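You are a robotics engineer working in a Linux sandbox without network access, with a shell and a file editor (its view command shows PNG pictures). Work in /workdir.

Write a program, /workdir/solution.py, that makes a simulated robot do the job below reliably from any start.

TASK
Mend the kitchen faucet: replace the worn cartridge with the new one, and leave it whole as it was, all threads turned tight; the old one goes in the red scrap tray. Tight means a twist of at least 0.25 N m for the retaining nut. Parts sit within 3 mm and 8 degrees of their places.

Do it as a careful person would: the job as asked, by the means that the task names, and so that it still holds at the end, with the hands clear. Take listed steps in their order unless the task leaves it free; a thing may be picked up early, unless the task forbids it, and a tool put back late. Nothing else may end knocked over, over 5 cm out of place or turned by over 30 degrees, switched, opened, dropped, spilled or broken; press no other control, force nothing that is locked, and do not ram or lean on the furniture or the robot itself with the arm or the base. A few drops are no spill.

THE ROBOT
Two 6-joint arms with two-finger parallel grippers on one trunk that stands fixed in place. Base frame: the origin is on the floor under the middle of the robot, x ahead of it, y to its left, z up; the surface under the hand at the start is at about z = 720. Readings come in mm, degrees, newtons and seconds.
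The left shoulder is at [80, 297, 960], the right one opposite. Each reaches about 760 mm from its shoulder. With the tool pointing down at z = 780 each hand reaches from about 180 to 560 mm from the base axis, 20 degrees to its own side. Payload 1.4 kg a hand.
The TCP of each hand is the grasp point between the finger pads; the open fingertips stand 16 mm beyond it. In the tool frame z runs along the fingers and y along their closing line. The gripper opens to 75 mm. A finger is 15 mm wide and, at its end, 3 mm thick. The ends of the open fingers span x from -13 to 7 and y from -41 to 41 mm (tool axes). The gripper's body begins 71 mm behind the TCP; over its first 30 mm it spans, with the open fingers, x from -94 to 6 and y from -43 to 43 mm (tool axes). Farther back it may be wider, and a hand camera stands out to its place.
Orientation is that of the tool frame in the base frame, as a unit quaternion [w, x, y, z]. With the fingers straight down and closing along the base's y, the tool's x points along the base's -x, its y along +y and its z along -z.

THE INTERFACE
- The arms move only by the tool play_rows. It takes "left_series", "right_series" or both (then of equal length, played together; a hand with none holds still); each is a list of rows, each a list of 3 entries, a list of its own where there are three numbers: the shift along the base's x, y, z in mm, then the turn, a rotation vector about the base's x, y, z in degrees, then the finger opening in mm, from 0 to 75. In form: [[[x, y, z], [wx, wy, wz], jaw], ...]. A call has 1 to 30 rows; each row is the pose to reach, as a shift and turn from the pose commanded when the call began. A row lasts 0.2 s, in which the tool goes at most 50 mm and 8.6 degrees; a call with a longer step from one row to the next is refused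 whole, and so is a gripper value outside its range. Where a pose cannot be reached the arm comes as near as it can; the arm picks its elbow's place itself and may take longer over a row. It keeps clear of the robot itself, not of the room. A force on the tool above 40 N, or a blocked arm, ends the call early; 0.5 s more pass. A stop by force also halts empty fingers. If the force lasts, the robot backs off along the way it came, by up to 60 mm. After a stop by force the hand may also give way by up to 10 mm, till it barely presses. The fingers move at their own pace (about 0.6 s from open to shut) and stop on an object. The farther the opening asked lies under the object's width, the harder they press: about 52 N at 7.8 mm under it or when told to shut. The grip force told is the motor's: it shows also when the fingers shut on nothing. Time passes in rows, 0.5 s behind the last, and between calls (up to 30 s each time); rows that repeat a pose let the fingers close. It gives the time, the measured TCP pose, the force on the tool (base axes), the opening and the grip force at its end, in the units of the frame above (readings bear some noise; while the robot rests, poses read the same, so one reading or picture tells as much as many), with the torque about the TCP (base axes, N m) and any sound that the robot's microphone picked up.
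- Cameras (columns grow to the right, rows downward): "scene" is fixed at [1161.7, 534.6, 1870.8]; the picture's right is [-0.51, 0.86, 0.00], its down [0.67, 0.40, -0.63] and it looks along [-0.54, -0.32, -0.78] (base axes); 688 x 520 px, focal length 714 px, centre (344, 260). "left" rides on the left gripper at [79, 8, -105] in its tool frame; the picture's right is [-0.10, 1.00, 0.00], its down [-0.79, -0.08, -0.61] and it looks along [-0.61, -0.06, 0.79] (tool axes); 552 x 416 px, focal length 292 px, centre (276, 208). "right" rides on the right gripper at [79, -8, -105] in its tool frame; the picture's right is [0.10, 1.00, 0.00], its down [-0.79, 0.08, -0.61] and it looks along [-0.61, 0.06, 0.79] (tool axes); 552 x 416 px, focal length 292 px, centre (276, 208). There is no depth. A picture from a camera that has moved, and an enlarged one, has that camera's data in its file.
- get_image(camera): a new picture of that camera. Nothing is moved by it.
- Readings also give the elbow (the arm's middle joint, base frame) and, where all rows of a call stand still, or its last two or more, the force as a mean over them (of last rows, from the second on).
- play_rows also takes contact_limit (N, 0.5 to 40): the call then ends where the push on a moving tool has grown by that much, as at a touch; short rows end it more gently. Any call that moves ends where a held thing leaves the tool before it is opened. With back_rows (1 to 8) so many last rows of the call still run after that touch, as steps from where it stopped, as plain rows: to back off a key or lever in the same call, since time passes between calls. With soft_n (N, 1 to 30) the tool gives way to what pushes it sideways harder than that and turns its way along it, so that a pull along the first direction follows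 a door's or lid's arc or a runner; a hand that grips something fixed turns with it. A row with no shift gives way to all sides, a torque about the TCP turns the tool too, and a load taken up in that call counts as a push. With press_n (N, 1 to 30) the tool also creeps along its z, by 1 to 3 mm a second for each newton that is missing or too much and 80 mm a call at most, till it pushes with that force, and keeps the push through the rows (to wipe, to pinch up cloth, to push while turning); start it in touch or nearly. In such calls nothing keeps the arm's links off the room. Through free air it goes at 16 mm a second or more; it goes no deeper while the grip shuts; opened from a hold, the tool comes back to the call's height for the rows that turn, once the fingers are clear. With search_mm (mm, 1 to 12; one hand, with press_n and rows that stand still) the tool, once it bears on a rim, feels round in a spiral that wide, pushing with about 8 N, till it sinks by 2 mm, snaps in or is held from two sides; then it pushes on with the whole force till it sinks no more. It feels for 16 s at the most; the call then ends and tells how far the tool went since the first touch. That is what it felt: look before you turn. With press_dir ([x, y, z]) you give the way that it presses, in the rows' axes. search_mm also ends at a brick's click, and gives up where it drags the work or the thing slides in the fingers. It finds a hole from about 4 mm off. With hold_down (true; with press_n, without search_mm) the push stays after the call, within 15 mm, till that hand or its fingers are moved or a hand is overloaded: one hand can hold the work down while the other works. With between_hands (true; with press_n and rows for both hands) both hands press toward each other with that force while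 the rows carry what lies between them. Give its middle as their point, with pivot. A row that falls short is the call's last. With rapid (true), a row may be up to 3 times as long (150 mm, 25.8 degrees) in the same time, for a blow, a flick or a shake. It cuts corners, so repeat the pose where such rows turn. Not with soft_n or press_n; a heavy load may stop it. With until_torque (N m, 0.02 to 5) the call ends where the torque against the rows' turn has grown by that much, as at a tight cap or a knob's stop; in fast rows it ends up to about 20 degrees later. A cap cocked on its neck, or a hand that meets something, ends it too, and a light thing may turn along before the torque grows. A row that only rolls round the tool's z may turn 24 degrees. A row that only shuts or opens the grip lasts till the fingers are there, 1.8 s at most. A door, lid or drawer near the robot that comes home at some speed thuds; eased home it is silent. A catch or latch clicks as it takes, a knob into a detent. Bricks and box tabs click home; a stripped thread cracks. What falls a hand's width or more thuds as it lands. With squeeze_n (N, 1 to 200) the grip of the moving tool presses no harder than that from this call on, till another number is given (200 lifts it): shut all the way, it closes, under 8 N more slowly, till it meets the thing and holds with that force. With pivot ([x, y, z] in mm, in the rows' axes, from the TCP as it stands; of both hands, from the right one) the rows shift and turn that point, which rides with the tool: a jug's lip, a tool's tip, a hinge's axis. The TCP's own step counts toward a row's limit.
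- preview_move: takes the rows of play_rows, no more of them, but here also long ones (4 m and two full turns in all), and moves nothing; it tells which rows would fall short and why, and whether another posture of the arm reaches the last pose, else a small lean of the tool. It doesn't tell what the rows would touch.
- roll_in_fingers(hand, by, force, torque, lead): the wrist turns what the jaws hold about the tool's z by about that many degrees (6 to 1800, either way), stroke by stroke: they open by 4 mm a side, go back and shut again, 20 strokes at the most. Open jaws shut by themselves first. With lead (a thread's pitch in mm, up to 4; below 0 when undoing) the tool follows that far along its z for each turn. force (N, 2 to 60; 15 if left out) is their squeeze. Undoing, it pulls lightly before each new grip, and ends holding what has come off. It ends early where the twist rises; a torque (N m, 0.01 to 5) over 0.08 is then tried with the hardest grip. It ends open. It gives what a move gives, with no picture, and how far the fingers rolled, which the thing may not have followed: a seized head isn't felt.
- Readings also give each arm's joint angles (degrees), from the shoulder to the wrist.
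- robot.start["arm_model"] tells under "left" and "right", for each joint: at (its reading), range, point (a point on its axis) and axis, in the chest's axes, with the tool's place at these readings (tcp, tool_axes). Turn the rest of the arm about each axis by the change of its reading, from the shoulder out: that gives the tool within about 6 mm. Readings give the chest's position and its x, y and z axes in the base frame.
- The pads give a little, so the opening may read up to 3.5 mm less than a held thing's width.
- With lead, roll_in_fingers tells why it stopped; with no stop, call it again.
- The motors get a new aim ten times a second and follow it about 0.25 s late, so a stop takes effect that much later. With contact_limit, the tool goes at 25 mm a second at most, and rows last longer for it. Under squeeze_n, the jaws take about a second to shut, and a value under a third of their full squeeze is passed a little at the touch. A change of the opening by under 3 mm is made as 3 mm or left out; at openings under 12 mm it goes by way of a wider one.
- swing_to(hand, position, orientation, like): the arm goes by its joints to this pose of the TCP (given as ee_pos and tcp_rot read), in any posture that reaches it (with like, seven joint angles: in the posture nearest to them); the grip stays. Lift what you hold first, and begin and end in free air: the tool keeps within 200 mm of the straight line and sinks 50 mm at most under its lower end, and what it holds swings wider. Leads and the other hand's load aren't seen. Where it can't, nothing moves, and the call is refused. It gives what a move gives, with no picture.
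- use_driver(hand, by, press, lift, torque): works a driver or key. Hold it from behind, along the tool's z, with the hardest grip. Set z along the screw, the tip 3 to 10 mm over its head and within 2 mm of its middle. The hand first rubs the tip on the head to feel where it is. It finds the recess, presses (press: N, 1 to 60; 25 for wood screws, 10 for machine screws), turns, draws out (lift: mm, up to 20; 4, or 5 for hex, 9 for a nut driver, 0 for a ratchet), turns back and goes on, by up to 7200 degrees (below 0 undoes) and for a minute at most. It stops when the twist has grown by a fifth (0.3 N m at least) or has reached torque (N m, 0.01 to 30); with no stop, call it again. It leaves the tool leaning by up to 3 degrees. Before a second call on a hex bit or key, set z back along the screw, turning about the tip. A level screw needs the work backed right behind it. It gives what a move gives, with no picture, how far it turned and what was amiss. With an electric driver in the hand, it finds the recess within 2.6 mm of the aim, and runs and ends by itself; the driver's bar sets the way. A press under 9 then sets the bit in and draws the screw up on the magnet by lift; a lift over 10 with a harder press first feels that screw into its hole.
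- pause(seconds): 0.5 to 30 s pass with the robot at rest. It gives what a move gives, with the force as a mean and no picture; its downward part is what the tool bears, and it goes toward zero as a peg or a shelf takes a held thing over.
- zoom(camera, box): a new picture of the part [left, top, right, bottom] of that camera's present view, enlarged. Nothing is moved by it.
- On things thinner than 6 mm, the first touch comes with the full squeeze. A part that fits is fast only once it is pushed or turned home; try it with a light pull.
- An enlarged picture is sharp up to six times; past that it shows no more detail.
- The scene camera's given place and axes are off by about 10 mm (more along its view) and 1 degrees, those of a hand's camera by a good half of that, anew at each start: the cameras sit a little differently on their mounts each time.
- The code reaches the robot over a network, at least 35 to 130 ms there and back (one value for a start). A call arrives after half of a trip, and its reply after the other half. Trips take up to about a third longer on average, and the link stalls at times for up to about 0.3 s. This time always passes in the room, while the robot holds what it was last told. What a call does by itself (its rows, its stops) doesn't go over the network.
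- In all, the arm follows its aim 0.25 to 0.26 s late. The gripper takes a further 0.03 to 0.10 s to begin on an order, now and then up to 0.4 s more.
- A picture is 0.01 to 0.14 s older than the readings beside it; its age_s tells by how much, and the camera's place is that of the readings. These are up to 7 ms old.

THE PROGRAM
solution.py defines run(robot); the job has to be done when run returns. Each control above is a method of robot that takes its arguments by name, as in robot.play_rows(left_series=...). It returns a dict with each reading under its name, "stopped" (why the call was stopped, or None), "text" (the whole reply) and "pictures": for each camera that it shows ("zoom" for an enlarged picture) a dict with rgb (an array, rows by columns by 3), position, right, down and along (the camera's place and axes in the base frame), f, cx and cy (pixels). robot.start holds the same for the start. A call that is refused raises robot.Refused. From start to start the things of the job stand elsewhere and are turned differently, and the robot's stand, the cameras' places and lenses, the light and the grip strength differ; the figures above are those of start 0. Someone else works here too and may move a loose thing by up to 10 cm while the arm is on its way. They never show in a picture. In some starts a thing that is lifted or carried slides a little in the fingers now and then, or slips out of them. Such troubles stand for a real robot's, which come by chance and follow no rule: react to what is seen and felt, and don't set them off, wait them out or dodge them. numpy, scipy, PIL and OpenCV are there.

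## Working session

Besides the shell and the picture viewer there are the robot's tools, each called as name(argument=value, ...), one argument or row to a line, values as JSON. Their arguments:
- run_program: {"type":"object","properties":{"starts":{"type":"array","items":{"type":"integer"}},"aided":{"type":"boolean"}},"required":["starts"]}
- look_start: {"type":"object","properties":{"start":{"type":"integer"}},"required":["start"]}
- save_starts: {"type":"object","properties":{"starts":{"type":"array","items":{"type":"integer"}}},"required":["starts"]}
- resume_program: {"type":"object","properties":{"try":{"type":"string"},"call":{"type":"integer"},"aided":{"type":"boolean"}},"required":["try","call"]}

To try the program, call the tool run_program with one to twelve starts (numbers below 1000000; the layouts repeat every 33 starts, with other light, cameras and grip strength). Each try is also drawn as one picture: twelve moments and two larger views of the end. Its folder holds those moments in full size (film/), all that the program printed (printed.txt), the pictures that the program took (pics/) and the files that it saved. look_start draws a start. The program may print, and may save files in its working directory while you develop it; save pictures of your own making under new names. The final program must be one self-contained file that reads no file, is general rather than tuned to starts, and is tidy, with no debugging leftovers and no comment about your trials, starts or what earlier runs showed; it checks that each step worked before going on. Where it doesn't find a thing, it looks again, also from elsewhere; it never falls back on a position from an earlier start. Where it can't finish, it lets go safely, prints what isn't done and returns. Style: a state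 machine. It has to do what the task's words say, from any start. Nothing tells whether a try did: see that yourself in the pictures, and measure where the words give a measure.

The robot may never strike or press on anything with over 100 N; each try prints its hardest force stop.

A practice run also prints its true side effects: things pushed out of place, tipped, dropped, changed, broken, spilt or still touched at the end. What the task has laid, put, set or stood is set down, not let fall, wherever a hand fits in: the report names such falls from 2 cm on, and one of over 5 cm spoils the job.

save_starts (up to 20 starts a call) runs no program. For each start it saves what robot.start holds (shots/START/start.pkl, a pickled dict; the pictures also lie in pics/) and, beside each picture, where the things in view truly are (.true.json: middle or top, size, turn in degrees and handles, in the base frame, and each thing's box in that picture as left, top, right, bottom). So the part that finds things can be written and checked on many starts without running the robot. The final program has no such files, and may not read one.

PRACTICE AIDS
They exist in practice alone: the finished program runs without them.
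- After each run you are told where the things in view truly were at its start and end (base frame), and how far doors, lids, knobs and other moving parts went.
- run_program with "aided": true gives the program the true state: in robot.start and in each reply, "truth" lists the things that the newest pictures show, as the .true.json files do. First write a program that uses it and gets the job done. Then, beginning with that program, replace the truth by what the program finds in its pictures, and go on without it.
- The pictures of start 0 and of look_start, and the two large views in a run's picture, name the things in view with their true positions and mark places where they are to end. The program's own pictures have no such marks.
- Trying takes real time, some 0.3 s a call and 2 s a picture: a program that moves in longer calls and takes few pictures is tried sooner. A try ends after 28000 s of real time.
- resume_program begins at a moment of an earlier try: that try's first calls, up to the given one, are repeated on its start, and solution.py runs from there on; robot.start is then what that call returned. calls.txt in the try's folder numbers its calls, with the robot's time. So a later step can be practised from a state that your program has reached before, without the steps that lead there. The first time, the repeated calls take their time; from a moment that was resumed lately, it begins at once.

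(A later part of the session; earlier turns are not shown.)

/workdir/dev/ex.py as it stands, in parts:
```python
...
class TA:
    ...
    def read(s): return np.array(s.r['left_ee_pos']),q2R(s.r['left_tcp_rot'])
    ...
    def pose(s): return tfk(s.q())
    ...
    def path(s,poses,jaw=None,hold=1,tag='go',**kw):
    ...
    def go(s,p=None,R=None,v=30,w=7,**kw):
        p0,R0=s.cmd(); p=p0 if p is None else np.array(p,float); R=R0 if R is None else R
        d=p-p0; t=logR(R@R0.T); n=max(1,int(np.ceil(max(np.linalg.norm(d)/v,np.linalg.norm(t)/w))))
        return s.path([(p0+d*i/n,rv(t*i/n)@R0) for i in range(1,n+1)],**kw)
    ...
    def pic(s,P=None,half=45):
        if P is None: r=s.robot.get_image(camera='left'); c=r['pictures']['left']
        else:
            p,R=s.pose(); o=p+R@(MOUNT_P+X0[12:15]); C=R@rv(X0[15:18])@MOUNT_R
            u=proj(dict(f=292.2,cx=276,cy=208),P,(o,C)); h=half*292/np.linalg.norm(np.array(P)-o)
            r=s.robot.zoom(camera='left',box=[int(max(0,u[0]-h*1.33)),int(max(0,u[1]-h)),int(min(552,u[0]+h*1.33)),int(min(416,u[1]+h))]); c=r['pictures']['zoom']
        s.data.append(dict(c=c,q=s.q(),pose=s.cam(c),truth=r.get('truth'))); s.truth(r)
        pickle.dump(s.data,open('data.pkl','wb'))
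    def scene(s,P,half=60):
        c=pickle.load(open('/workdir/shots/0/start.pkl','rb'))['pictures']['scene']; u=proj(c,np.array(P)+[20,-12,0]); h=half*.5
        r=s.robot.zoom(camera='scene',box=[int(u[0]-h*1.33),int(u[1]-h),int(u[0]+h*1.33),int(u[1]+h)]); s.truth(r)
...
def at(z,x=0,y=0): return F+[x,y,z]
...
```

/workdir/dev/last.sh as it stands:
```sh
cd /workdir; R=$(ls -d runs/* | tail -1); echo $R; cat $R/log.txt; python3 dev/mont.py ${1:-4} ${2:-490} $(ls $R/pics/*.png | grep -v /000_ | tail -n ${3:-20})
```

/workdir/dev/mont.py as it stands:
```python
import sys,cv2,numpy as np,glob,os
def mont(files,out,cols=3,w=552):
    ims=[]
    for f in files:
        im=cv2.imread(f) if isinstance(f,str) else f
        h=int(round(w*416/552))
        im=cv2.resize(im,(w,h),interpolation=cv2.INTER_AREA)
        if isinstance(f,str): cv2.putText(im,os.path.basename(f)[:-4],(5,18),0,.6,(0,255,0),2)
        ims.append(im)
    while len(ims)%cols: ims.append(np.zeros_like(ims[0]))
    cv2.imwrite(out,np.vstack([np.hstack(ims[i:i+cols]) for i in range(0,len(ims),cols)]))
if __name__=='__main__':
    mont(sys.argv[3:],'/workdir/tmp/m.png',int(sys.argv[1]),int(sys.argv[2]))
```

View /workdir/tmp/m.png

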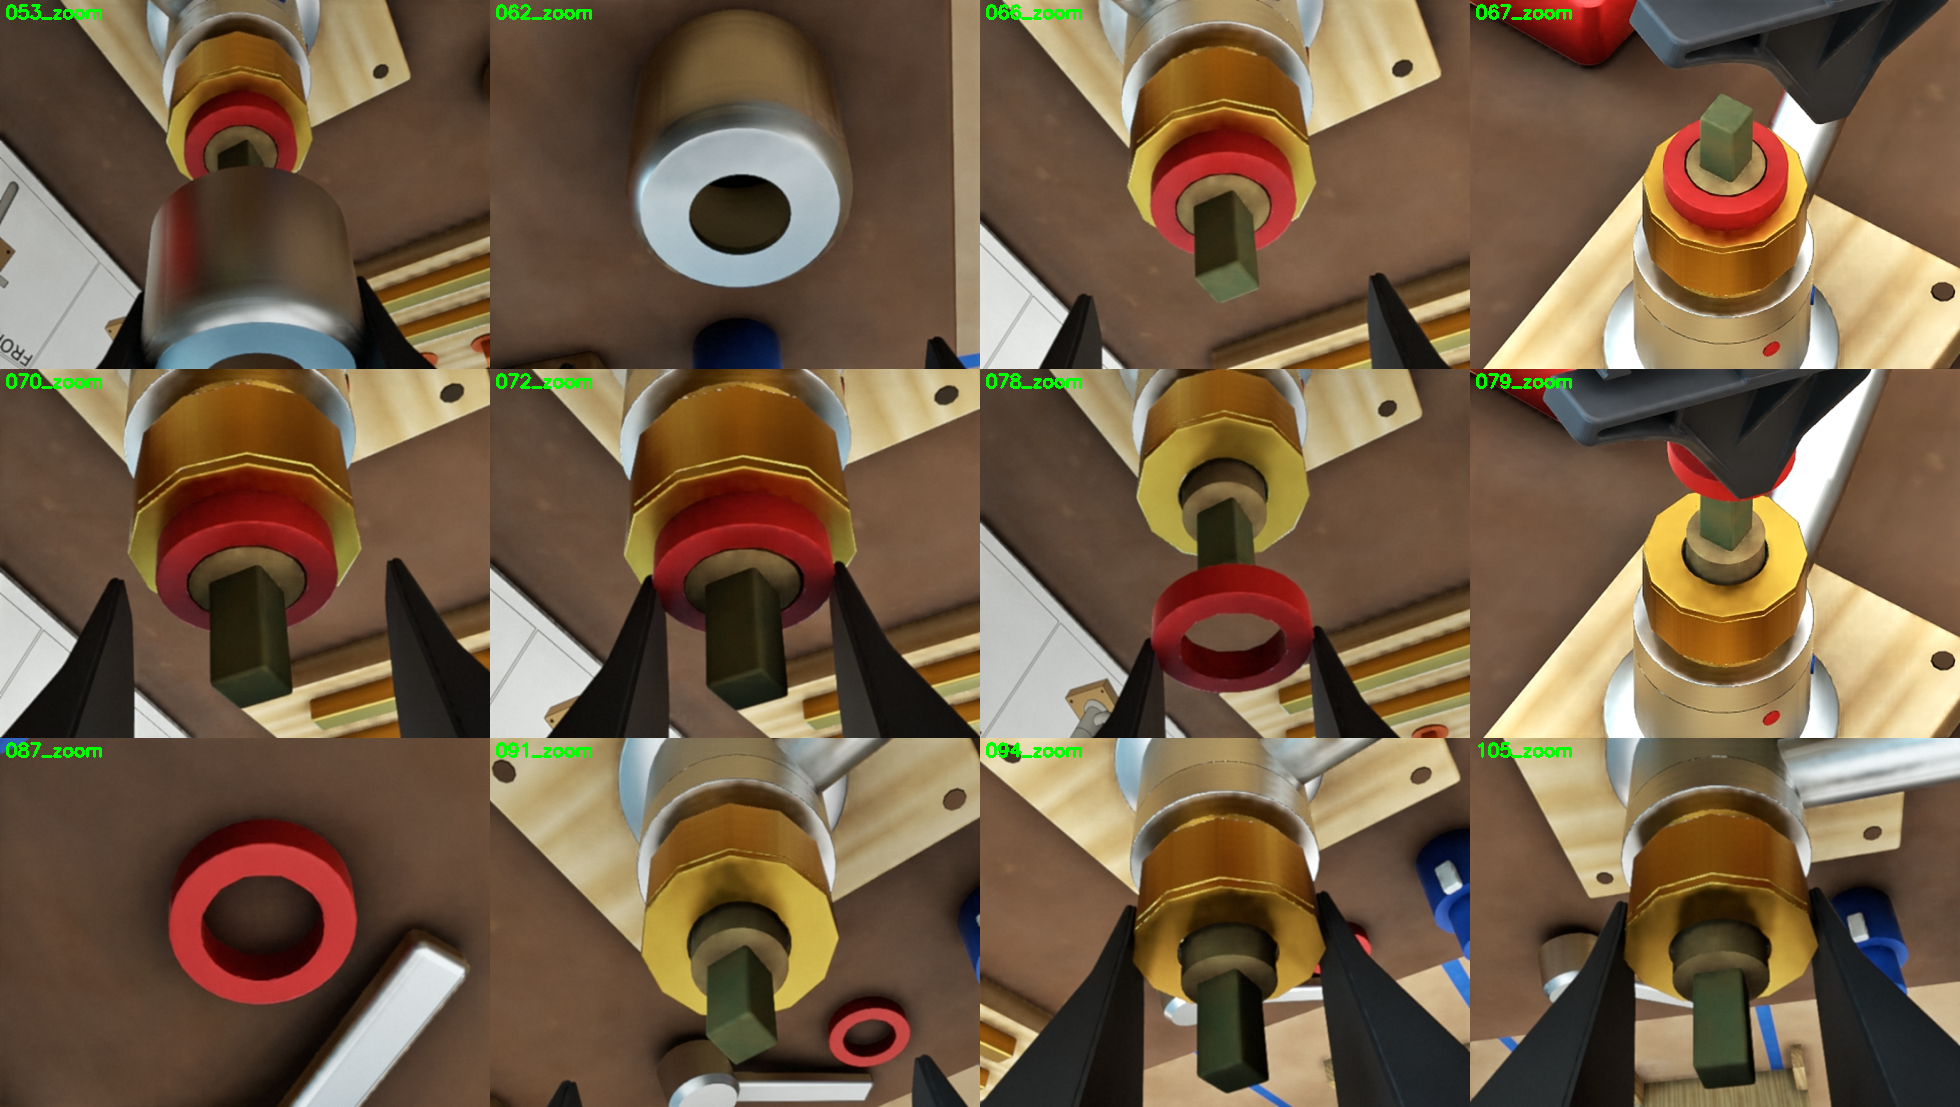

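```bash
cd /workdir; cat >> dev/ex.py <<'E'
def turn(a,z,y0,y1,pitch=12,z1=None,w=8,**kw):
    n=max(1,int(np.ceil(abs(y1-y0)/w))); z1=z if z1 is None else z1
    return a.path([(at(z+(z1-z)*i/n),ori(y0+(y1-y0)*i/n,pitch)) for i in range(1,n+1)],**kw)
E
cat > solution.py <<'E'
exec(open('/workdir/dev/ex.py').read())
def run(robot):
    a=TA(robot)
    y=84; z=822
    for k in range(6):
        a.go(jaw=70,hold=2,tag='open')
        turn(a,z,y,-110,tag='back')
        a.go(jaw=0,hold=3,tag='grip')
        z0=a.pose()[0][2]
        for j in range(4):
            turn(a,z+3*(j>0),-110+45*j,-65+45*j,z1=z+3,tag='turn')
        y=70
        a.go(at(z+6),tag='pull'); a.pic(at(815),50)
        dz=a.pose()[0][2]-z0
        if a.r['left_ft_force'][2]>-4 and dz>4.5:
            a.go(at(z+10),tag='pull')
            if a.r['left_ft_force'][2]>-4: break
        a.go(at(z+1),tag='relax')
        z+=1
    a.scene(at(820))
E
```

```text
(no output)
```

resume_program(
  try="008_start0",
  call=86,
  aided=true,
)

```text
start 0: the program ran to its end; ended at 207 s after 61 calls; force stops 0; side effects: fc nut is still touched; picture: runs/009_start0/film.png
truly, at the start (base frame, mm): new cartridge middle [425.0, 233.0, 760.0], turned 15.0 degrees; dome cover middle [480.0, 120.0, 817.0], turned 180.0 degrees; lever handle middle [480.0, 156.0, 857.0], turned 180.0 degrees; red scrap tray top [330.0, -30.0, 724.0], turned 177.0 degrees; scrap tray middle [330.0, -30.0, 737.0], turned 177.0 degrees; faucet leaflet middle [632.0, -142.0, 853.0], turned 173.0 degrees
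truly, at the end (base frame, mm): new cartridge middle [425.0, 233.0, 760.0], turned 15.0 degrees; retaining nut middle [480.0, 122.0, 824.0], turned -156.0 degrees; limit ring middle [499.0, 261.0, 724.0], turned -166.0 degrees; dome cover middle [326.0, 260.0, 742.0], turned -165.0 degrees; lever handle middle [554.0, 257.0, 730.0], turned -137.0 degrees; worn cartridge middle [480.0, 122.0, 820.0], turned -180.0 degrees; red scrap tray top [330.0, -30.0, 724.0], turned 177.0 degrees; scrap tray middle [330.0, -30.0, 737.0], turned 177.0 degrees; short edge trim middle [707.0, 125.0, 740.0], turned -90.0 degrees; long edge trim middle [759.0, 125.0, 740.0], turned -90.0 degrees; faucet leaflet middle [632.0, -142.0, 853.0], turned 173.0 degrees; tee spacer middle [815.0, 115.0, 745.0], turned 180.0 degrees; tee spacer middle [815.0, 170.0, 745.0], turned 180.0 degrees; tee spacer middle [815.0, 225.0, 745.0], turned 180.0 degrees; corner block middle [843.0, 45.0, 740.0], turned -90.0 degrees; tee spacer middle [870.0, 115.0, 745.0], turned 180.0 degrees
```

```bash
cd /workdir; sh dev/last.sh 4 490 4 | cut -c1-220; tail -3 runs/009*/calls.txt
```

```text
runs/009_start0
open 93.5 p [480.02 119.26 822.28] rot [ 8.55 -9.69 83.36] err [ 0.01  1.19 -0.39] [-0.01 -0.06  0.64] F [-0.8, -0.4, -0.6] M [0.01, 0.04, 0.0] gap 69.7 0.0 []
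back 99.4 p [480.31 121.4  822.48] rot [ -11.22   -8.34 -108.39] err [0.52 1.19 0.56] [-0.05 -0.26  1.22] F [-2.2, 1.0, -0.7] M [0.0, 0.0, 0.04] gap 69.7 0.1 []
grip 101.0 p [480.22 121.13 823.21] rot [ -11.31   -8.43 -108.68] err [0.23 1.09 1.36] [-0.13 -0.21  0.8 ] F [4.0, -0.4, 4.6] M [-0.03, 0.42, -0.03] gap 48.6 52.2 []
turn 103.1 p [478.38 121.9  824.2 ] rot [ -6.72 -10.37 -64.46] err [-1.39  1.8  -0.99] [0.2  0.23 0.25] F [-1.9, 1.1, -4.1] M [0.04, -0.2, -0.05] gap 48.5 51.6 []
turn 105.1 p [477.12 121.43 823.79] rot [ -2.09 -11.68 -19.77] err [-2.8   1.33 -0.92] [0.08 0.21 0.1 ] F [0.3, 0.6, 2.0] M [-0.01, 0.01, -0.03] gap 48.5 51.5 []
turn 107.1 p [477.66 119.99 824.4 ] rot [  2.55 -11.7   24.63] err [-2.17 -0.34 -0.84] [-0.12  0.08 -0.26] F [1.0, -2.6, 3.1] M [0.36, 0.31, -0.07] gap 48.5 51.0 []
turn 109.2 p [479.46 117.47 824.61] rot [  7.02 -10.14  70.  ] err [-0.52 -2.18 -0.6 ] [-0.39  0.17  0.23] F [1.1, -0.8, 0.5] M [0.12, 0.75, -0.03] gap 48.4 50.6 []
pull 110.2 p [479.36 117.52 825.46] rot [  7.1  -10.09  70.09] err [-0.42 -2.18 -3.02] [-0.39  0.16  0.39] F [-0.4, -0.6, -2.0] M [-0.19, -0.35, -0.02] gap 48.4 50.9 []
       new cartridge [425.0, 233.0, 760.0] [35.0, 38.0, 80.0] yaw 15.0 tilt 0 [720.0, 800.0]
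       nylon ring [480.0, 120.0, 818.0] [39.0, 39.0, 9.0] yaw -180.0 tilt 0 [814.0, 823.0]
       retaining nut [480.0, 120.0, 815.0] [50.0, 50.0, 25.0] yaw 24.0 tilt 0 [802.0, 827.0]
       limit ring [499.0, 261.0, 724.0] [38.0, 38.0, 9.0] yaw -166.0 tilt 0 [720.0, 729.0]
       dome cover [326.0, 260.0, 742.0] [56.0, 56.0, 45.0] yaw -165.0 tilt 0 [720.0, 765.0]
       lever handle [554.0, 257.0, 730.0] [36.0, 108.0, 33.0] yaw -137.0 tilt 19 [697.0, 763.0]
       worn cartridge [480.0, 121.0, 820.0] [35.0, 38.0, 80.0] yaw -180.0 tilt 0 [780.0, 860.0]
relax 111.3 p [479.86 118.17 824.7 ] rot [  7.11 -10.09  70.19] err [-0.31 -2.08  1.41] [-0.31  0.21  0.49] F [0.1, -0.6, 2.5] M [0.01, 0.39, -0.05] gap 48.4 51.4 []
open 113.1 p [479.88 119.45 824.22] rot [  7.42 -10.4   70.26] err [-0.31 -0.89  0.9 ] [-0.08  0.07  0.55] F [-0.6, 0.3, 0.5] M [0.02, 0.03, -0.01] gap 70.4 0.0 []
back 118.5 p [480.23 121.12 822.13] rot [ -11.37   -8.32 -108.57] err [ 0.41  1.09 -0.85] [-0.13 -0.19  0.96] F [-1.4, 0.7, -0.4] M [0.0, 0.01, 0.0] gap 70.4 0.1 []
grip 120.2 p [480.3  120.55 821.64] rot [ -11.17   -8.46 -108.7 ] err [ 0.42  0.69 -1.45] [-0.06 -0.31  0.81] F [1.2, -0.4, 0.4] M [0.01, 0.05, -0.06] gap 48.4 52.1 []
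turn 122.2 p [478.46 121.71 821.74] rot [ -6.56 -10.03 -64.64] err [-1.29  1.2  -4.09] [0.43 0.35 0.15] F [1.7, -0.3, -1.1] M [0.09, 0.1, -0.01] gap 48.4 51.9 []
turn 124.2 p [477.64 120.75 822.08] rot [ -1.97 -11.61 -19.96] err [-2.2   0.93 -3.92] [ 0.11  0.21 -0.12] F [-2.0, 1.2, -5.3] M [-0.33, -0.08, -0.04] gap 48.4 51.8 []
turn 126.2 p [478.68 119.88 822.68] rot [  2.49 -11.57  25.11] err [-1.57  0.06 -3.55] [-0.21  0.29  0.21] F [3.1, -3.2, 0.8] M [0.43, 0.51, -0.05] gap 48.3 51.6 []
turn 128.3 p [479.77 119.17 823.06] rot [  7.37 -10.3   70.16] err [-0.32 -1.18 -3.31] [-0.07  0.1   0.4 ] F [-5.6, 0.7, -5.5] M [-0.3, -0.92, -0.03] gap 48.3 52.0 []
pull 129.3 p [479.35 118.49 823.82] rot [  7.35 -10.32  70.16] err [-0.52 -1.38 -5.52] [-0.07  0.1   0.4 ] F [-2.0, -0.3, -6.7] M [-0.1, -0.63, -0.02] gap 48.3 51.9 []
       retaining nut [480.0, 120.0, 816.0] [50.0, 50.0, 25.0] yaw -156.0 tilt 0 [803.0, 828.0]
relax 130.4 p [479.95 119.1  822.31] rot [  7.37 -10.3   70.16] err [-0.11 -1.28 -1.5 ] [-0.08  0.09  0.4 ] F [-1.5, -0.7, 0.2] M [-0.02, -0.19, -0.05] gap 48.3 52.1 []
open 131.8 p [480.96 121.26 822.31] rot [  7.39 -10.3   70.56] err [ 0.89  0.81 -1.59] [-0.09  0.06  0.71] F [1.2, 0.1, -1.5] M [-0.01, 0.02, 0.0] gap 70.3 0.1 []
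back 137.3 p [481.72 121.65 824.65] rot [ -11.21   -8.37 -108.49] err [1.41 1.39 0.45] [-0.21 -0.25  1.07] F [-1.4, 0.8, -0.1] M [0.0, 0.02, 0.02] gap 70.3 0.0 []
grip 138.9 p [480.04 121.   823.17] rot [ -11.36   -7.9  -108.66] err [ 0.62  1.19 -0.56] [ 0.17 -0.01  0.87] F [-3.5, 2.1, -0.2] M [-0.17, -0.26, -0.03] gap 48.6 51.6 []
turn 140.9 p [478.38 121.64 824.43] rot [ -6.79 -10.6  -64.58] err [-1.59  2.1  -2.7 ] [0.05 0.2  0.25] F [2.4, -0.1, -1.6] M [-0.05, 0.19, -0.09] gap 48.5 51.1 []
turn 142.9 p [476.94 121.2  824.79] rot [ -2.12 -11.36 -19.78] err [-3.    1.43 -2.43] [0.02 0.48 0.1 ] F [-0.2, -0.6, -3.2] M [-0.08, 0.04, -0.02] gap 48.5 51.4 []
turn 145.0 p [477.79 119.35 825.04] rot [  2.31 -11.32  24.99] err [-2.27 -0.54 -2.36] [-0.36  0.49  0.09] F [-2.8, 0.0, -5.6] M [-0.08, 0.07, -0.04] gap 48.5 51.4 []
turn 147.0 p [479.34 118.05 825.38] rot [  6.99 -10.03  69.91] err [-0.82 -2.18 -1.81] [-0.48  0.12  0.06] F [1.2, -0.2, -3.3] M [0.16, 0.65, -0.05] gap 48.5 51.1 []
pull 148.0 p [479.45 118.01 825.8 ] rot [  6.99 -10.03  69.91] err [-1.12 -2.18 -4.33] [-0.45  0.27  0.24] F [-2.4, 0.7, -7.8] M [-0.08, 0.25, -0.05] gap 48.5 51.0 []
       retaining nut [480.0, 120.0, 817.0] [50.0, 50.0, 25.0] yaw 24.0 tilt 0 [804.0, 829.0]
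relax 149.2 p [479.72 118.43 824.65] rot [ 6.94 -9.94 70.01] err [-0.52 -1.88 -0.3 ] [-0.55  0.2   0.23] F [3.6, -2.5, 3.5] M [0.22, 0.56, -0.08] gap 48.5 51.0 []
open 151.0 p [479.61 118.15 824.67] rot [ 6.88 -9.85 70.01] err [-0.62 -1.98 -0.21] [-0.7   0.23  0.22] F [0.3, 0.2, 0.6] M [-0.03, 0.01, 0.0] gap 70.5 0.1 []
back 156.5 p [480.93 120.79 825.22] rot [ -11.21   -8.59 -108.4 ] err [1.01 0.69 0.14] [-0.21 -0.25  1.07] F [-2.9, 0.3, 0.2] M [0.03, -0.01, 0.02] gap 70.5 0.1 []
grip 158.1 p [480.29 120.23 824.88] rot [ -11.33   -8.41 -108.68] err [ 0.52  0.49 -0.06] [-0.11 -0.2   0.9 ] F [-0.9, 1.4, 1.8] M [-0.11, -0.11, 0.0] gap 48.6 51.8 []
turn 160.1 p [478.91 121.54 825.77] rot [ -6.79 -10.51 -64.77] err [-0.89  1.9  -2.4 ] [0.16 0.11 0.01] F [-1.6, 0.8, -4.1] M [-0.11, -0.14, -0.05] gap 48.5 51.4 []
turn 162.2 p [478.29 121.56 825.63] rot [ -2.14 -11.56 -19.78] err [-1.8   1.83 -2.04] [-0.01  0.35  0.08] F [2.1, -0.8, 2.2] M [0.14, 0.11, -0.06] gap 48.5 51.2 []
turn 164.2 p [478.46 120.03 826.16] rot [  2.5  -11.57  25.01] err [-1.57 -0.14 -1.76] [-0.16  0.18 -0.02] F [1.9, -2.1, 0.4] M [0.24, 0.31, -0.07] gap 48.4 51.3 []
turn 166.2 p [480.01 118.95 826.48] rot [ 7.32 -9.95 69.97] err [ 0.48 -1.48 -1.12] [-0.29  0.24  0.24] F [0.2, -0.9, 0.2] M [-0.06, -0.25, -0.03] gap 48.4 51.6 []
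pull 167.2 p [479.81 119.04 827.05] rot [  7.15 -10.06  69.99] err [-0.02 -1.28 -3.63] [-0.38  0.18  0.23] F [5.4, -2.1, -0.9] M [0.26, 0.81, -0.1] gap 48.4 51.1 []
       retaining nut [480.0, 120.0, 818.0] [50.0, 50.0, 25.0] yaw -156.0 tilt 0 [805.0, 830.0]
relax 168.3 p [479.68 118.23 826.3 ] rot [  7.14 -10.06  69.89] err [-0.02 -1.78  0.49] [-0.39  0.17  0.23] F [3.9, -1.3, 2.2] M [0.19, 0.79, -0.06] gap 48.4 51.0 []
open 170.6 p [479.64 117.07 826.31] rot [  6.98 -10.04  69.81] err [-0.01 -2.88  0.59] [-0.48  0.12  0.06] F [-0.6, -0.8, 1.1] M [0.0, 0.01, 0.0] gap 70.4 0.1 []
back 176.1 p [480.84 120.84 826.05] rot [ -11.27   -8.5  -108.49] err [0.81 1.29 0.44] [-0.12 -0.18  1.06] F [-2.9, 1.2, 0.0] M [0.03, 0.01, 0.01] gap 70.4 0.1 []
grip 177.7 p [480.49 121.01 825.64] rot [ -11.32   -8.43 -108.68] err [ 0.62  1.09 -0.37] [-0.11 -0.2   0.9 ] F [0.7, -0.2, 1.8] M [0.01, 0.22, -0.04] gap 48.6 51.5 []
turn 179.8 p [478.12 121.29 826.11] rot [ -6.64 -10.43 -64.26] err [-1.99  1.   -2.91] [0.23 0.1  0.43] F [2.2, 0.7, 1.2] M [-0.07, 0.12, -0.06] gap 48.6 51.4 []
turn 181.8 p [477.78 121.69 826.69] rot [ -2.15 -11.56 -19.68] err [-2.5   1.73 -2.34] [-0.02  0.37  0.22] F [-2.4, 0.0, -5.0] M [-0.09, -0.09, -0.01] gap 48.6 51.5 []
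turn 183.8 p [477.55 119.44 826.57] rot [  2.59 -11.41  25.1 ] err [-2.37 -1.04 -2.37] [-0.22  0.41  0.1 ] F [0.0, -0.3, -2.2] M [0.02, 0.14, -0.05] gap 48.5 50.9 []
turn 185.9 p [480.17 118.04 827.89] rot [  7.04 -10.13  70.  ] err [-0.12 -1.88 -1.52] [-0.38  0.18  0.23] F [2.7, -1.0, 0.3] M [-0.05, 0.13, 0.0] gap 48.5 51.7 []
pull 186.9 p [479.18 118.44 827.15] rot [ 7.31 -9.96 69.97] err [-0.62 -1.98 -4.33] [-0.35  0.34  0.24] F [-1.0, 0.5, -7.9] M [-0.1, 0.06, -0.08] gap 48.5 50.9 []
       retaining nut [480.0, 120.0, 819.0] [50.0, 50.0, 25.0] yaw 23.0 tilt 0 [806.0, 831.0]
relax 188.0 p [479.96 118.12 827.14] rot [  7.13 -10.07  69.99] err [-0.22 -2.08 -0.21] [-0.39  0.17  0.23] F [0.2, -1.0, 0.4] M [-0.06, 0.22, -0.05] gap 48.5 51.8 []
open 189.4 p [479.98 119.08 827.1 ] rot [  7.38 -10.29  70.06] err [-0.01 -1.19 -0.31] [-0.03  0.26  0.32] F [-0.3, 0.1, -0.7] M [-0.04, 0.05, -0.01] gap 69.5 0.0 []
back 194.9 p [481.83 121.28 826.89] rot [ -11.19   -8.62 -108.5 ] err [ 1.91  1.49 -0.17] [-0.24 -0.4   1.08] F [-2.2, 1.1, -0.6] M [0.01, 0.0, 0.01] gap 69.5 0.2 []
grip 196.5 p [480.58 121.53 826.22] rot [ -11.57   -8.22 -108.75] err [ 0.72  1.29 -0.48] [-0.16  0.04  0.78] F [-0.5, 0.1, 0.9] M [-0.07, -0.17, -0.04] gap 48.6 51.7 []
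turn 198.6 p [478.73 121.17 827.42] rot [ -6.92 -10.4  -64.57] err [-1.39  1.6  -2.41] [0.02 0.36 0.23] F [-0.1, 1.5, -4.3] M [-0.11, -0.16, -0.04] gap 48.5 51.2 []
turn 200.6 p [477.32 120.09 827.29] rot [ -2.14 -11.36 -19.78] err [-2.8   0.33 -2.95] [0.01 0.48 0.21] F [-3.0, 2.1, -3.1] M [-0.34, -0.13, -0.06] gap 48.5 51.6 []
turn 202.6 p [478.41 119.75 828.21] rot [  2.21 -11.33  24.89] err [-1.87 -0.54 -2.47] [-0.43  0.36 -0.04] F [-0.8, 0.2, -1.9] M [-0.14, 0.11, -0.07] gap 48.5 51.3 []
turn 204.6 p [479.7  119.93 830.16] rot [  7.17 -10.04  69.99] err [-0.12 -0.28 -0.03] [-0.38  0.18  0.23] F [0.2, 0.9, 0.0] M [-0.04, 0.03, 0.01] gap 48.4 51.2 []
pull 205.7 p [480.18 119.74 831.85] rot [  7.16 -10.05  70.09] err [ 0.18 -0.48 -1.54] [-0.38  0.17  0.29] F [-2.0, 1.5, -1.5] M [-0.02, -0.01, 0.0] gap 48.4 51.5 []
       retaining nut [480.0, 121.0, 824.0] [50.0, 50.0, 25.0] yaw -156.0 tilt 0 [811.0, 836.0]
       worn cartridge [480.0, 122.0, 820.0] [35.0, 38.0, 80.0] yaw -180.0 tilt 0 [780.0, 860.0]
pull 206.8 p [479.11 120.18 832.29] rot [ 7.43 -9.88 70.06] err [-0.62  0.02 -4.56] [-0.26  0.41  0.25] F [-0.4, 0.3, -1.6] M [0.0, 0.0, -0.01] gap 48.4 51.4 []
       retaining nut [480.0, 122.0, 824.0] [50.0, 50.0, 25.0] yaw -156.0 tilt 1 [811.0, 837.0]
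       worn cartridge [480.0, 122.0, 820.0] [35.0, 38.0, 80.0] yaw -180.0 tilt 1 [780.0, 860.0]
145 205.8 s zoom
146 206.8 s play_rows
147 206.9 s zoom
```

View /workdir/tmp/m.png

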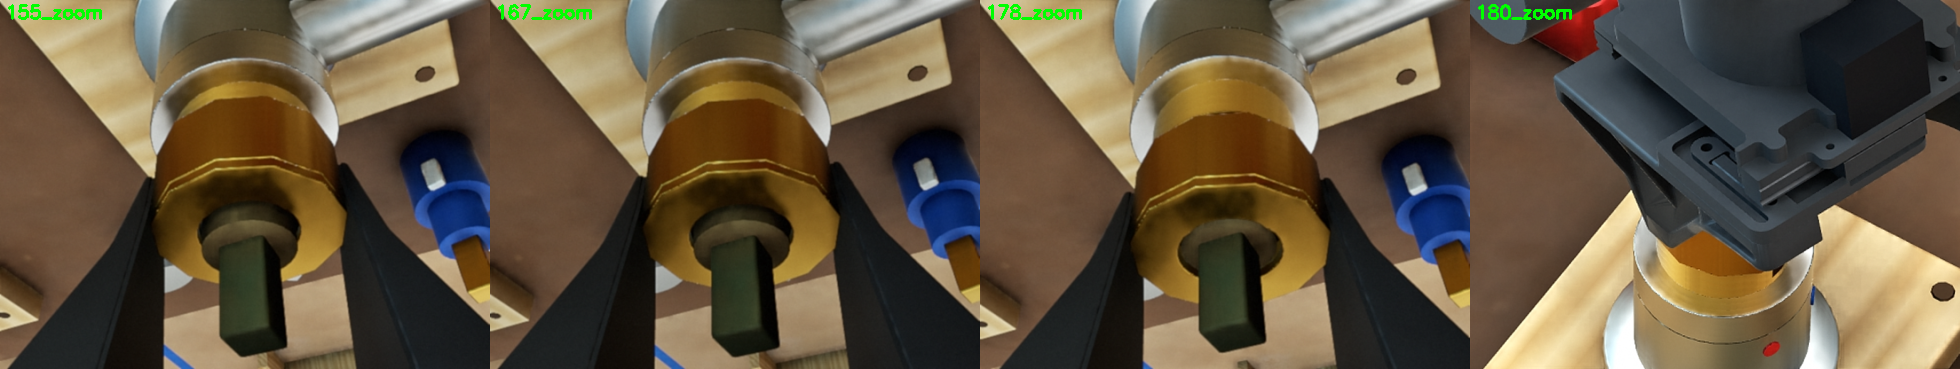

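```bash
cd /workdir; ls; ls runs; cat solution.py; echo ------; cat dev/ex.py; echo -----; cat dev/base0.py
```

```text
dev
pics
runs
shots
solution.py
start0
tmp
001_start0
003_start0
004_start0
005_start0
006_start0
007_start0
008_start0
009_start0
exec(open('/workdir/dev/ex.py').read())
def run(robot):
    a=TA(robot)
    y=84; z=822
    for k in range(6):
        a.go(jaw=70,hold=2,tag='open')
        turn(a,z,y,-110,tag='back')
        a.go(jaw=0,hold=3,tag='grip')
        z0=a.pose()[0][2]
        for j in range(4):
            turn(a,z+3*(j>0),-110+45*j,-65+45*j,z1=z+3,tag='turn')
        y=70
        a.go(at(z+6),tag='pull'); a.pic(at(815),50)
        dz=a.pose()[0][2]-z0
        if a.r['left_ft_force'][2]>-4 and dz>4.5:
            a.go(at(z+10),tag='pull')
            if a.r['left_ft_force'][2]>-4: break
        a.go(at(z+1),tag='relax')
        z+=1
    a.scene(at(820))
------
exec(open('/workdir/dev/ba.py').read())
X0=np.array([0.038,0.914,-2.129,0.895,1.223,1.831, 0,-0.019,0.348,0.182,0.394,0.091, 9.541,-3.155,-4.086,0.616,0.476,0.085]); OFF=np.array([2.6,-.75,.25])
K=Kin(pickle.load(open('/workdir/shots/0/start.pkl','rb')))
def tfk(q):
    p,R=K.fk(q+X0[:6]+X0[6:12]*grav(K,q)); return p+OFF,R
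def ik(p,R,q,f=None):
    f=f or K.fk; q=np.array(q,float)
    for it in range(30):
        p1,R1=f(q); e=np.r_[p-p1,np.radians(logR(R@R1.T))*200]
        if abs(e).max()<.02: break
        _,_,pts,axs,_=K.fk(q,True)
        Jm=np.vstack([np.cross(axs,p1-pts).T,axs.T*200])
        d=np.degrees(np.linalg.solve(Jm.T@Jm+np.eye(6),Jm.T@e)); q+=d/max(1,abs(d).max()/20)
    return q,abs(e).max()
class TA:
    def __init__(s,robot):
        s.robot=robot; s.r=dict(robot.start)
        if 'left_ee_pos' not in s.r: s.r.update(robot.pause(seconds=.5))
        s.cp,s.cR=s.read(); s.jaw=s.r['left_finger_gap'] if s.r['left_gripper_force']<3 else 0; s.data=[]
    def read(s): return np.array(s.r['left_ee_pos']),q2R(s.r['left_tcp_rot'])
    def q(s): return np.array(s.r['left_joint angles'])[J]
    def pose(s): return tfk(s.q())
    def note(s,tag,r):
        s.r.update(r); p,R=s.pose(); pr,Rr=s.read()
        extra=[l for l in r['text'].split('\n') if not l.startswith(('left_','right_','chest','t:','left joints'))]
        print(tag,r.get('t'),'p',p,'rot',logR(R@DOWN.T),'err',pr-s.cp,logR(Rr@s.cR.T),'F',r.get('left_ft_force'),'M',r.get('left_moment'),'gap',r.get('left_finger_gap'),r.get('left_gripper_force'),extra)
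    def path(s,poses,jaw=None,hold=1,tag='go',**kw):
        if jaw is not None: s.jaw=jaw
        q=s.q(); L=[]
        for p,R in poses:
            q,e=ik(np.array(p,float),R,q,tfk)
            assert e<1 and (q>K.range[:,0]).all() and (q<K.range[:,1]).all(),(p,q,e)
            L.append(K.fk(q))
        L+=[L[-1]]*hold
        while L:
            rows=[[list(p-s.cp),list(logR(R@s.cR.T)),s.jaw] for p,R in L[:30]]
            r=s.robot.play_rows(left_series=rows,**kw); s.cp,s.cR=L[:30][-1]; L=L[30:]
            s.note(tag,r)
            if r['stopped']: s.cp,s.cR=s.read(); break
        return r
    def cmd(s): return tfk(ik(s.cp,s.cR,s.q())[0])
    def go(s,p=None,R=None,v=30,w=7,**kw):
        p0,R0=s.cmd(); p=p0 if p is None else np.array(p,float); R=R0 if R is None else R
        d=p-p0; t=logR(R@R0.T); n=max(1,int(np.ceil(max(np.linalg.norm(d)/v,np.linalg.norm(t)/w))))
        return s.path([(p0+d*i/n,rv(t*i/n)@R0) for i in range(1,n+1)],**kw)
    def by(s,d,**kw): return s.go(s.cmd()[0]+d,**kw)
    def cam(s,c):
        o,C=true_cam(K,dict(q=s.q(),c=c),X0); return o+OFF,C
    def pic(s,P=None,half=45):
        if P is None: r=s.robot.get_image(camera='left'); c=r['pictures']['left']
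        else:
            p,R=s.pose(); o=p+R@(MOUNT_P+X0[12:15]); C=R@rv(X0[15:18])@MOUNT_R
            u=proj(dict(f=292.2,cx=276,cy=208),P,(o,C)); h=half*292/np.linalg.norm(np.array(P)-o)
            r=s.robot.zoom(camera='left',box=[int(max(0,u[0]-h*1.33)),int(max(0,u[1]-h)),int(min(552,u[0]+h*1.33)),int(min(416,u[1]+h))]); c=r['pictures']['zoom']
        s.data.append(dict(c=c,q=s.q(),pose=s.cam(c),truth=r.get('truth'))); s.truth(r)
        pickle.dump(s.data,open('data.pkl','wb'))
    def scene(s,P,half=60):
        c=pickle.load(open('/workdir/shots/0/start.pkl','rb'))['pictures']['scene']; u=proj(c,np.array(P)+[20,-12,0]); h=half*.5
        r=s.robot.zoom(camera='scene',box=[int(u[0]-h*1.33),int(u[1]-h),int(u[0]+h*1.33),int(u[1]+h)]); s.truth(r)
    def truth(s,r):
        for t in r.get('truth') or []:
            if not any(w in t['name'] for w in ('tray','leaflet','trim','spacer','corner')): print('      ',t['name'],t.get('centre',t.get('top')),t['size'],'yaw',t['yaw'],'tilt',t.get('tilt'),t.get('foot_top_z'))
F=np.array([480,120,0.])
def at(z,x=0,y=0): return F+[x,y,z]
_print=print
_seen={}
def print(*a):
    if len(a)>3 and a[0].strip()=='':
        if _seen.get(a[1])==a: return
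        _seen[a[1]]=a
    with open('log.txt','a') as f: _print(*a,file=f)
def turn(a,z,y0,y1,pitch=12,z1=None,w=8,**kw):
    n=max(1,int(np.ceil(abs(y1-y0)/w))); z1=z if z1 is None else z1
    return a.path([(at(z+(z1-z)*i/n),ori(y0+(y1-y0)*i/n,pitch)) for i in range(1,n+1)],**kw)
-----
import numpy as np, pickle, time, os
from scipy.spatial.transform import Rotation as Rot
np.set_printoptions(precision=2, suppress=True, linewidth=200)
def q2R(q): return Rot.from_quat([q[1],q[2],q[3],q[0]]).as_matrix()
def rv(v): return Rot.from_rotvec(np.radians(v)).as_matrix()
def logR(R): return np.degrees(Rot.from_matrix(R).as_rotvec())
DOWN=np.diag([-1.,1,-1])
def ori(yaw,pitch=0,roll=0):
    return rv([0,0,yaw])@rv([0,-pitch,0])@rv([roll,0,0])@DOWN
class Arm:
    def __init__(s,robot,side,r=None):
        s.robot=robot; s.side=side; s.r=r or robot.start; s.log=[]
        s.cp,s.cR=s.pose(); s.jaw=s.r[side+'_finger_gap']
    def pose(s): return np.array(s.r[s.side+'_ee_pos']),q2R(s.r[s.side+'_tcp_rot'])
    def note(s,tag,r):
        s.r={**s.r,**r}
        p,R=s.pose()
        print(tag,'t',r.get('t'),'p',p,'err',p-s.cp,logR(R@s.cR.T),'F',r.get(s.side+'_ft_force'),'M',r.get(s.side+'_moment'),'gap',r.get(s.side+'_finger_gap'),r.get(s.side+'_gripper_force'),'q',r.get(s.side+'_joint angles'),r['stopped'],list(r.get('pictures',{})))
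    def go(s,p=None,R=None,jaw=None,v=30,w=7,hold=1,**kw):
        p=s.cp if p is None else np.array(p,float); R=s.cR if R is None else R
        if jaw is not None: s.jaw=jaw
        d=p-s.cp; t=logR(R@s.cR.T)
        n=max(1,int(np.ceil(max(np.linalg.norm(d)/v,np.linalg.norm(t)/w))))
        while n>0:
            k=min(n,30-hold)
            rows=[[list(d*i/n),list(t*i/n),s.jaw] for i in range(1,k+1)]
            if k==n: rows+=[rows[-1]]*hold
            r=s.robot.play_rows(**{s.side+'_series':rows},**kw)
            s.cp=s.cp+d*k/n; s.cR=rv(t*k/n)@s.cR
            d=d*(n-k)/n; t=t*(n-k)/n; n-=k
            s.note('go',r)
            if r['stopped']: break
        return r
    def pic(s,cam=None):
        r=s.robot.get_image(camera=cam or s.side)
        return r
```

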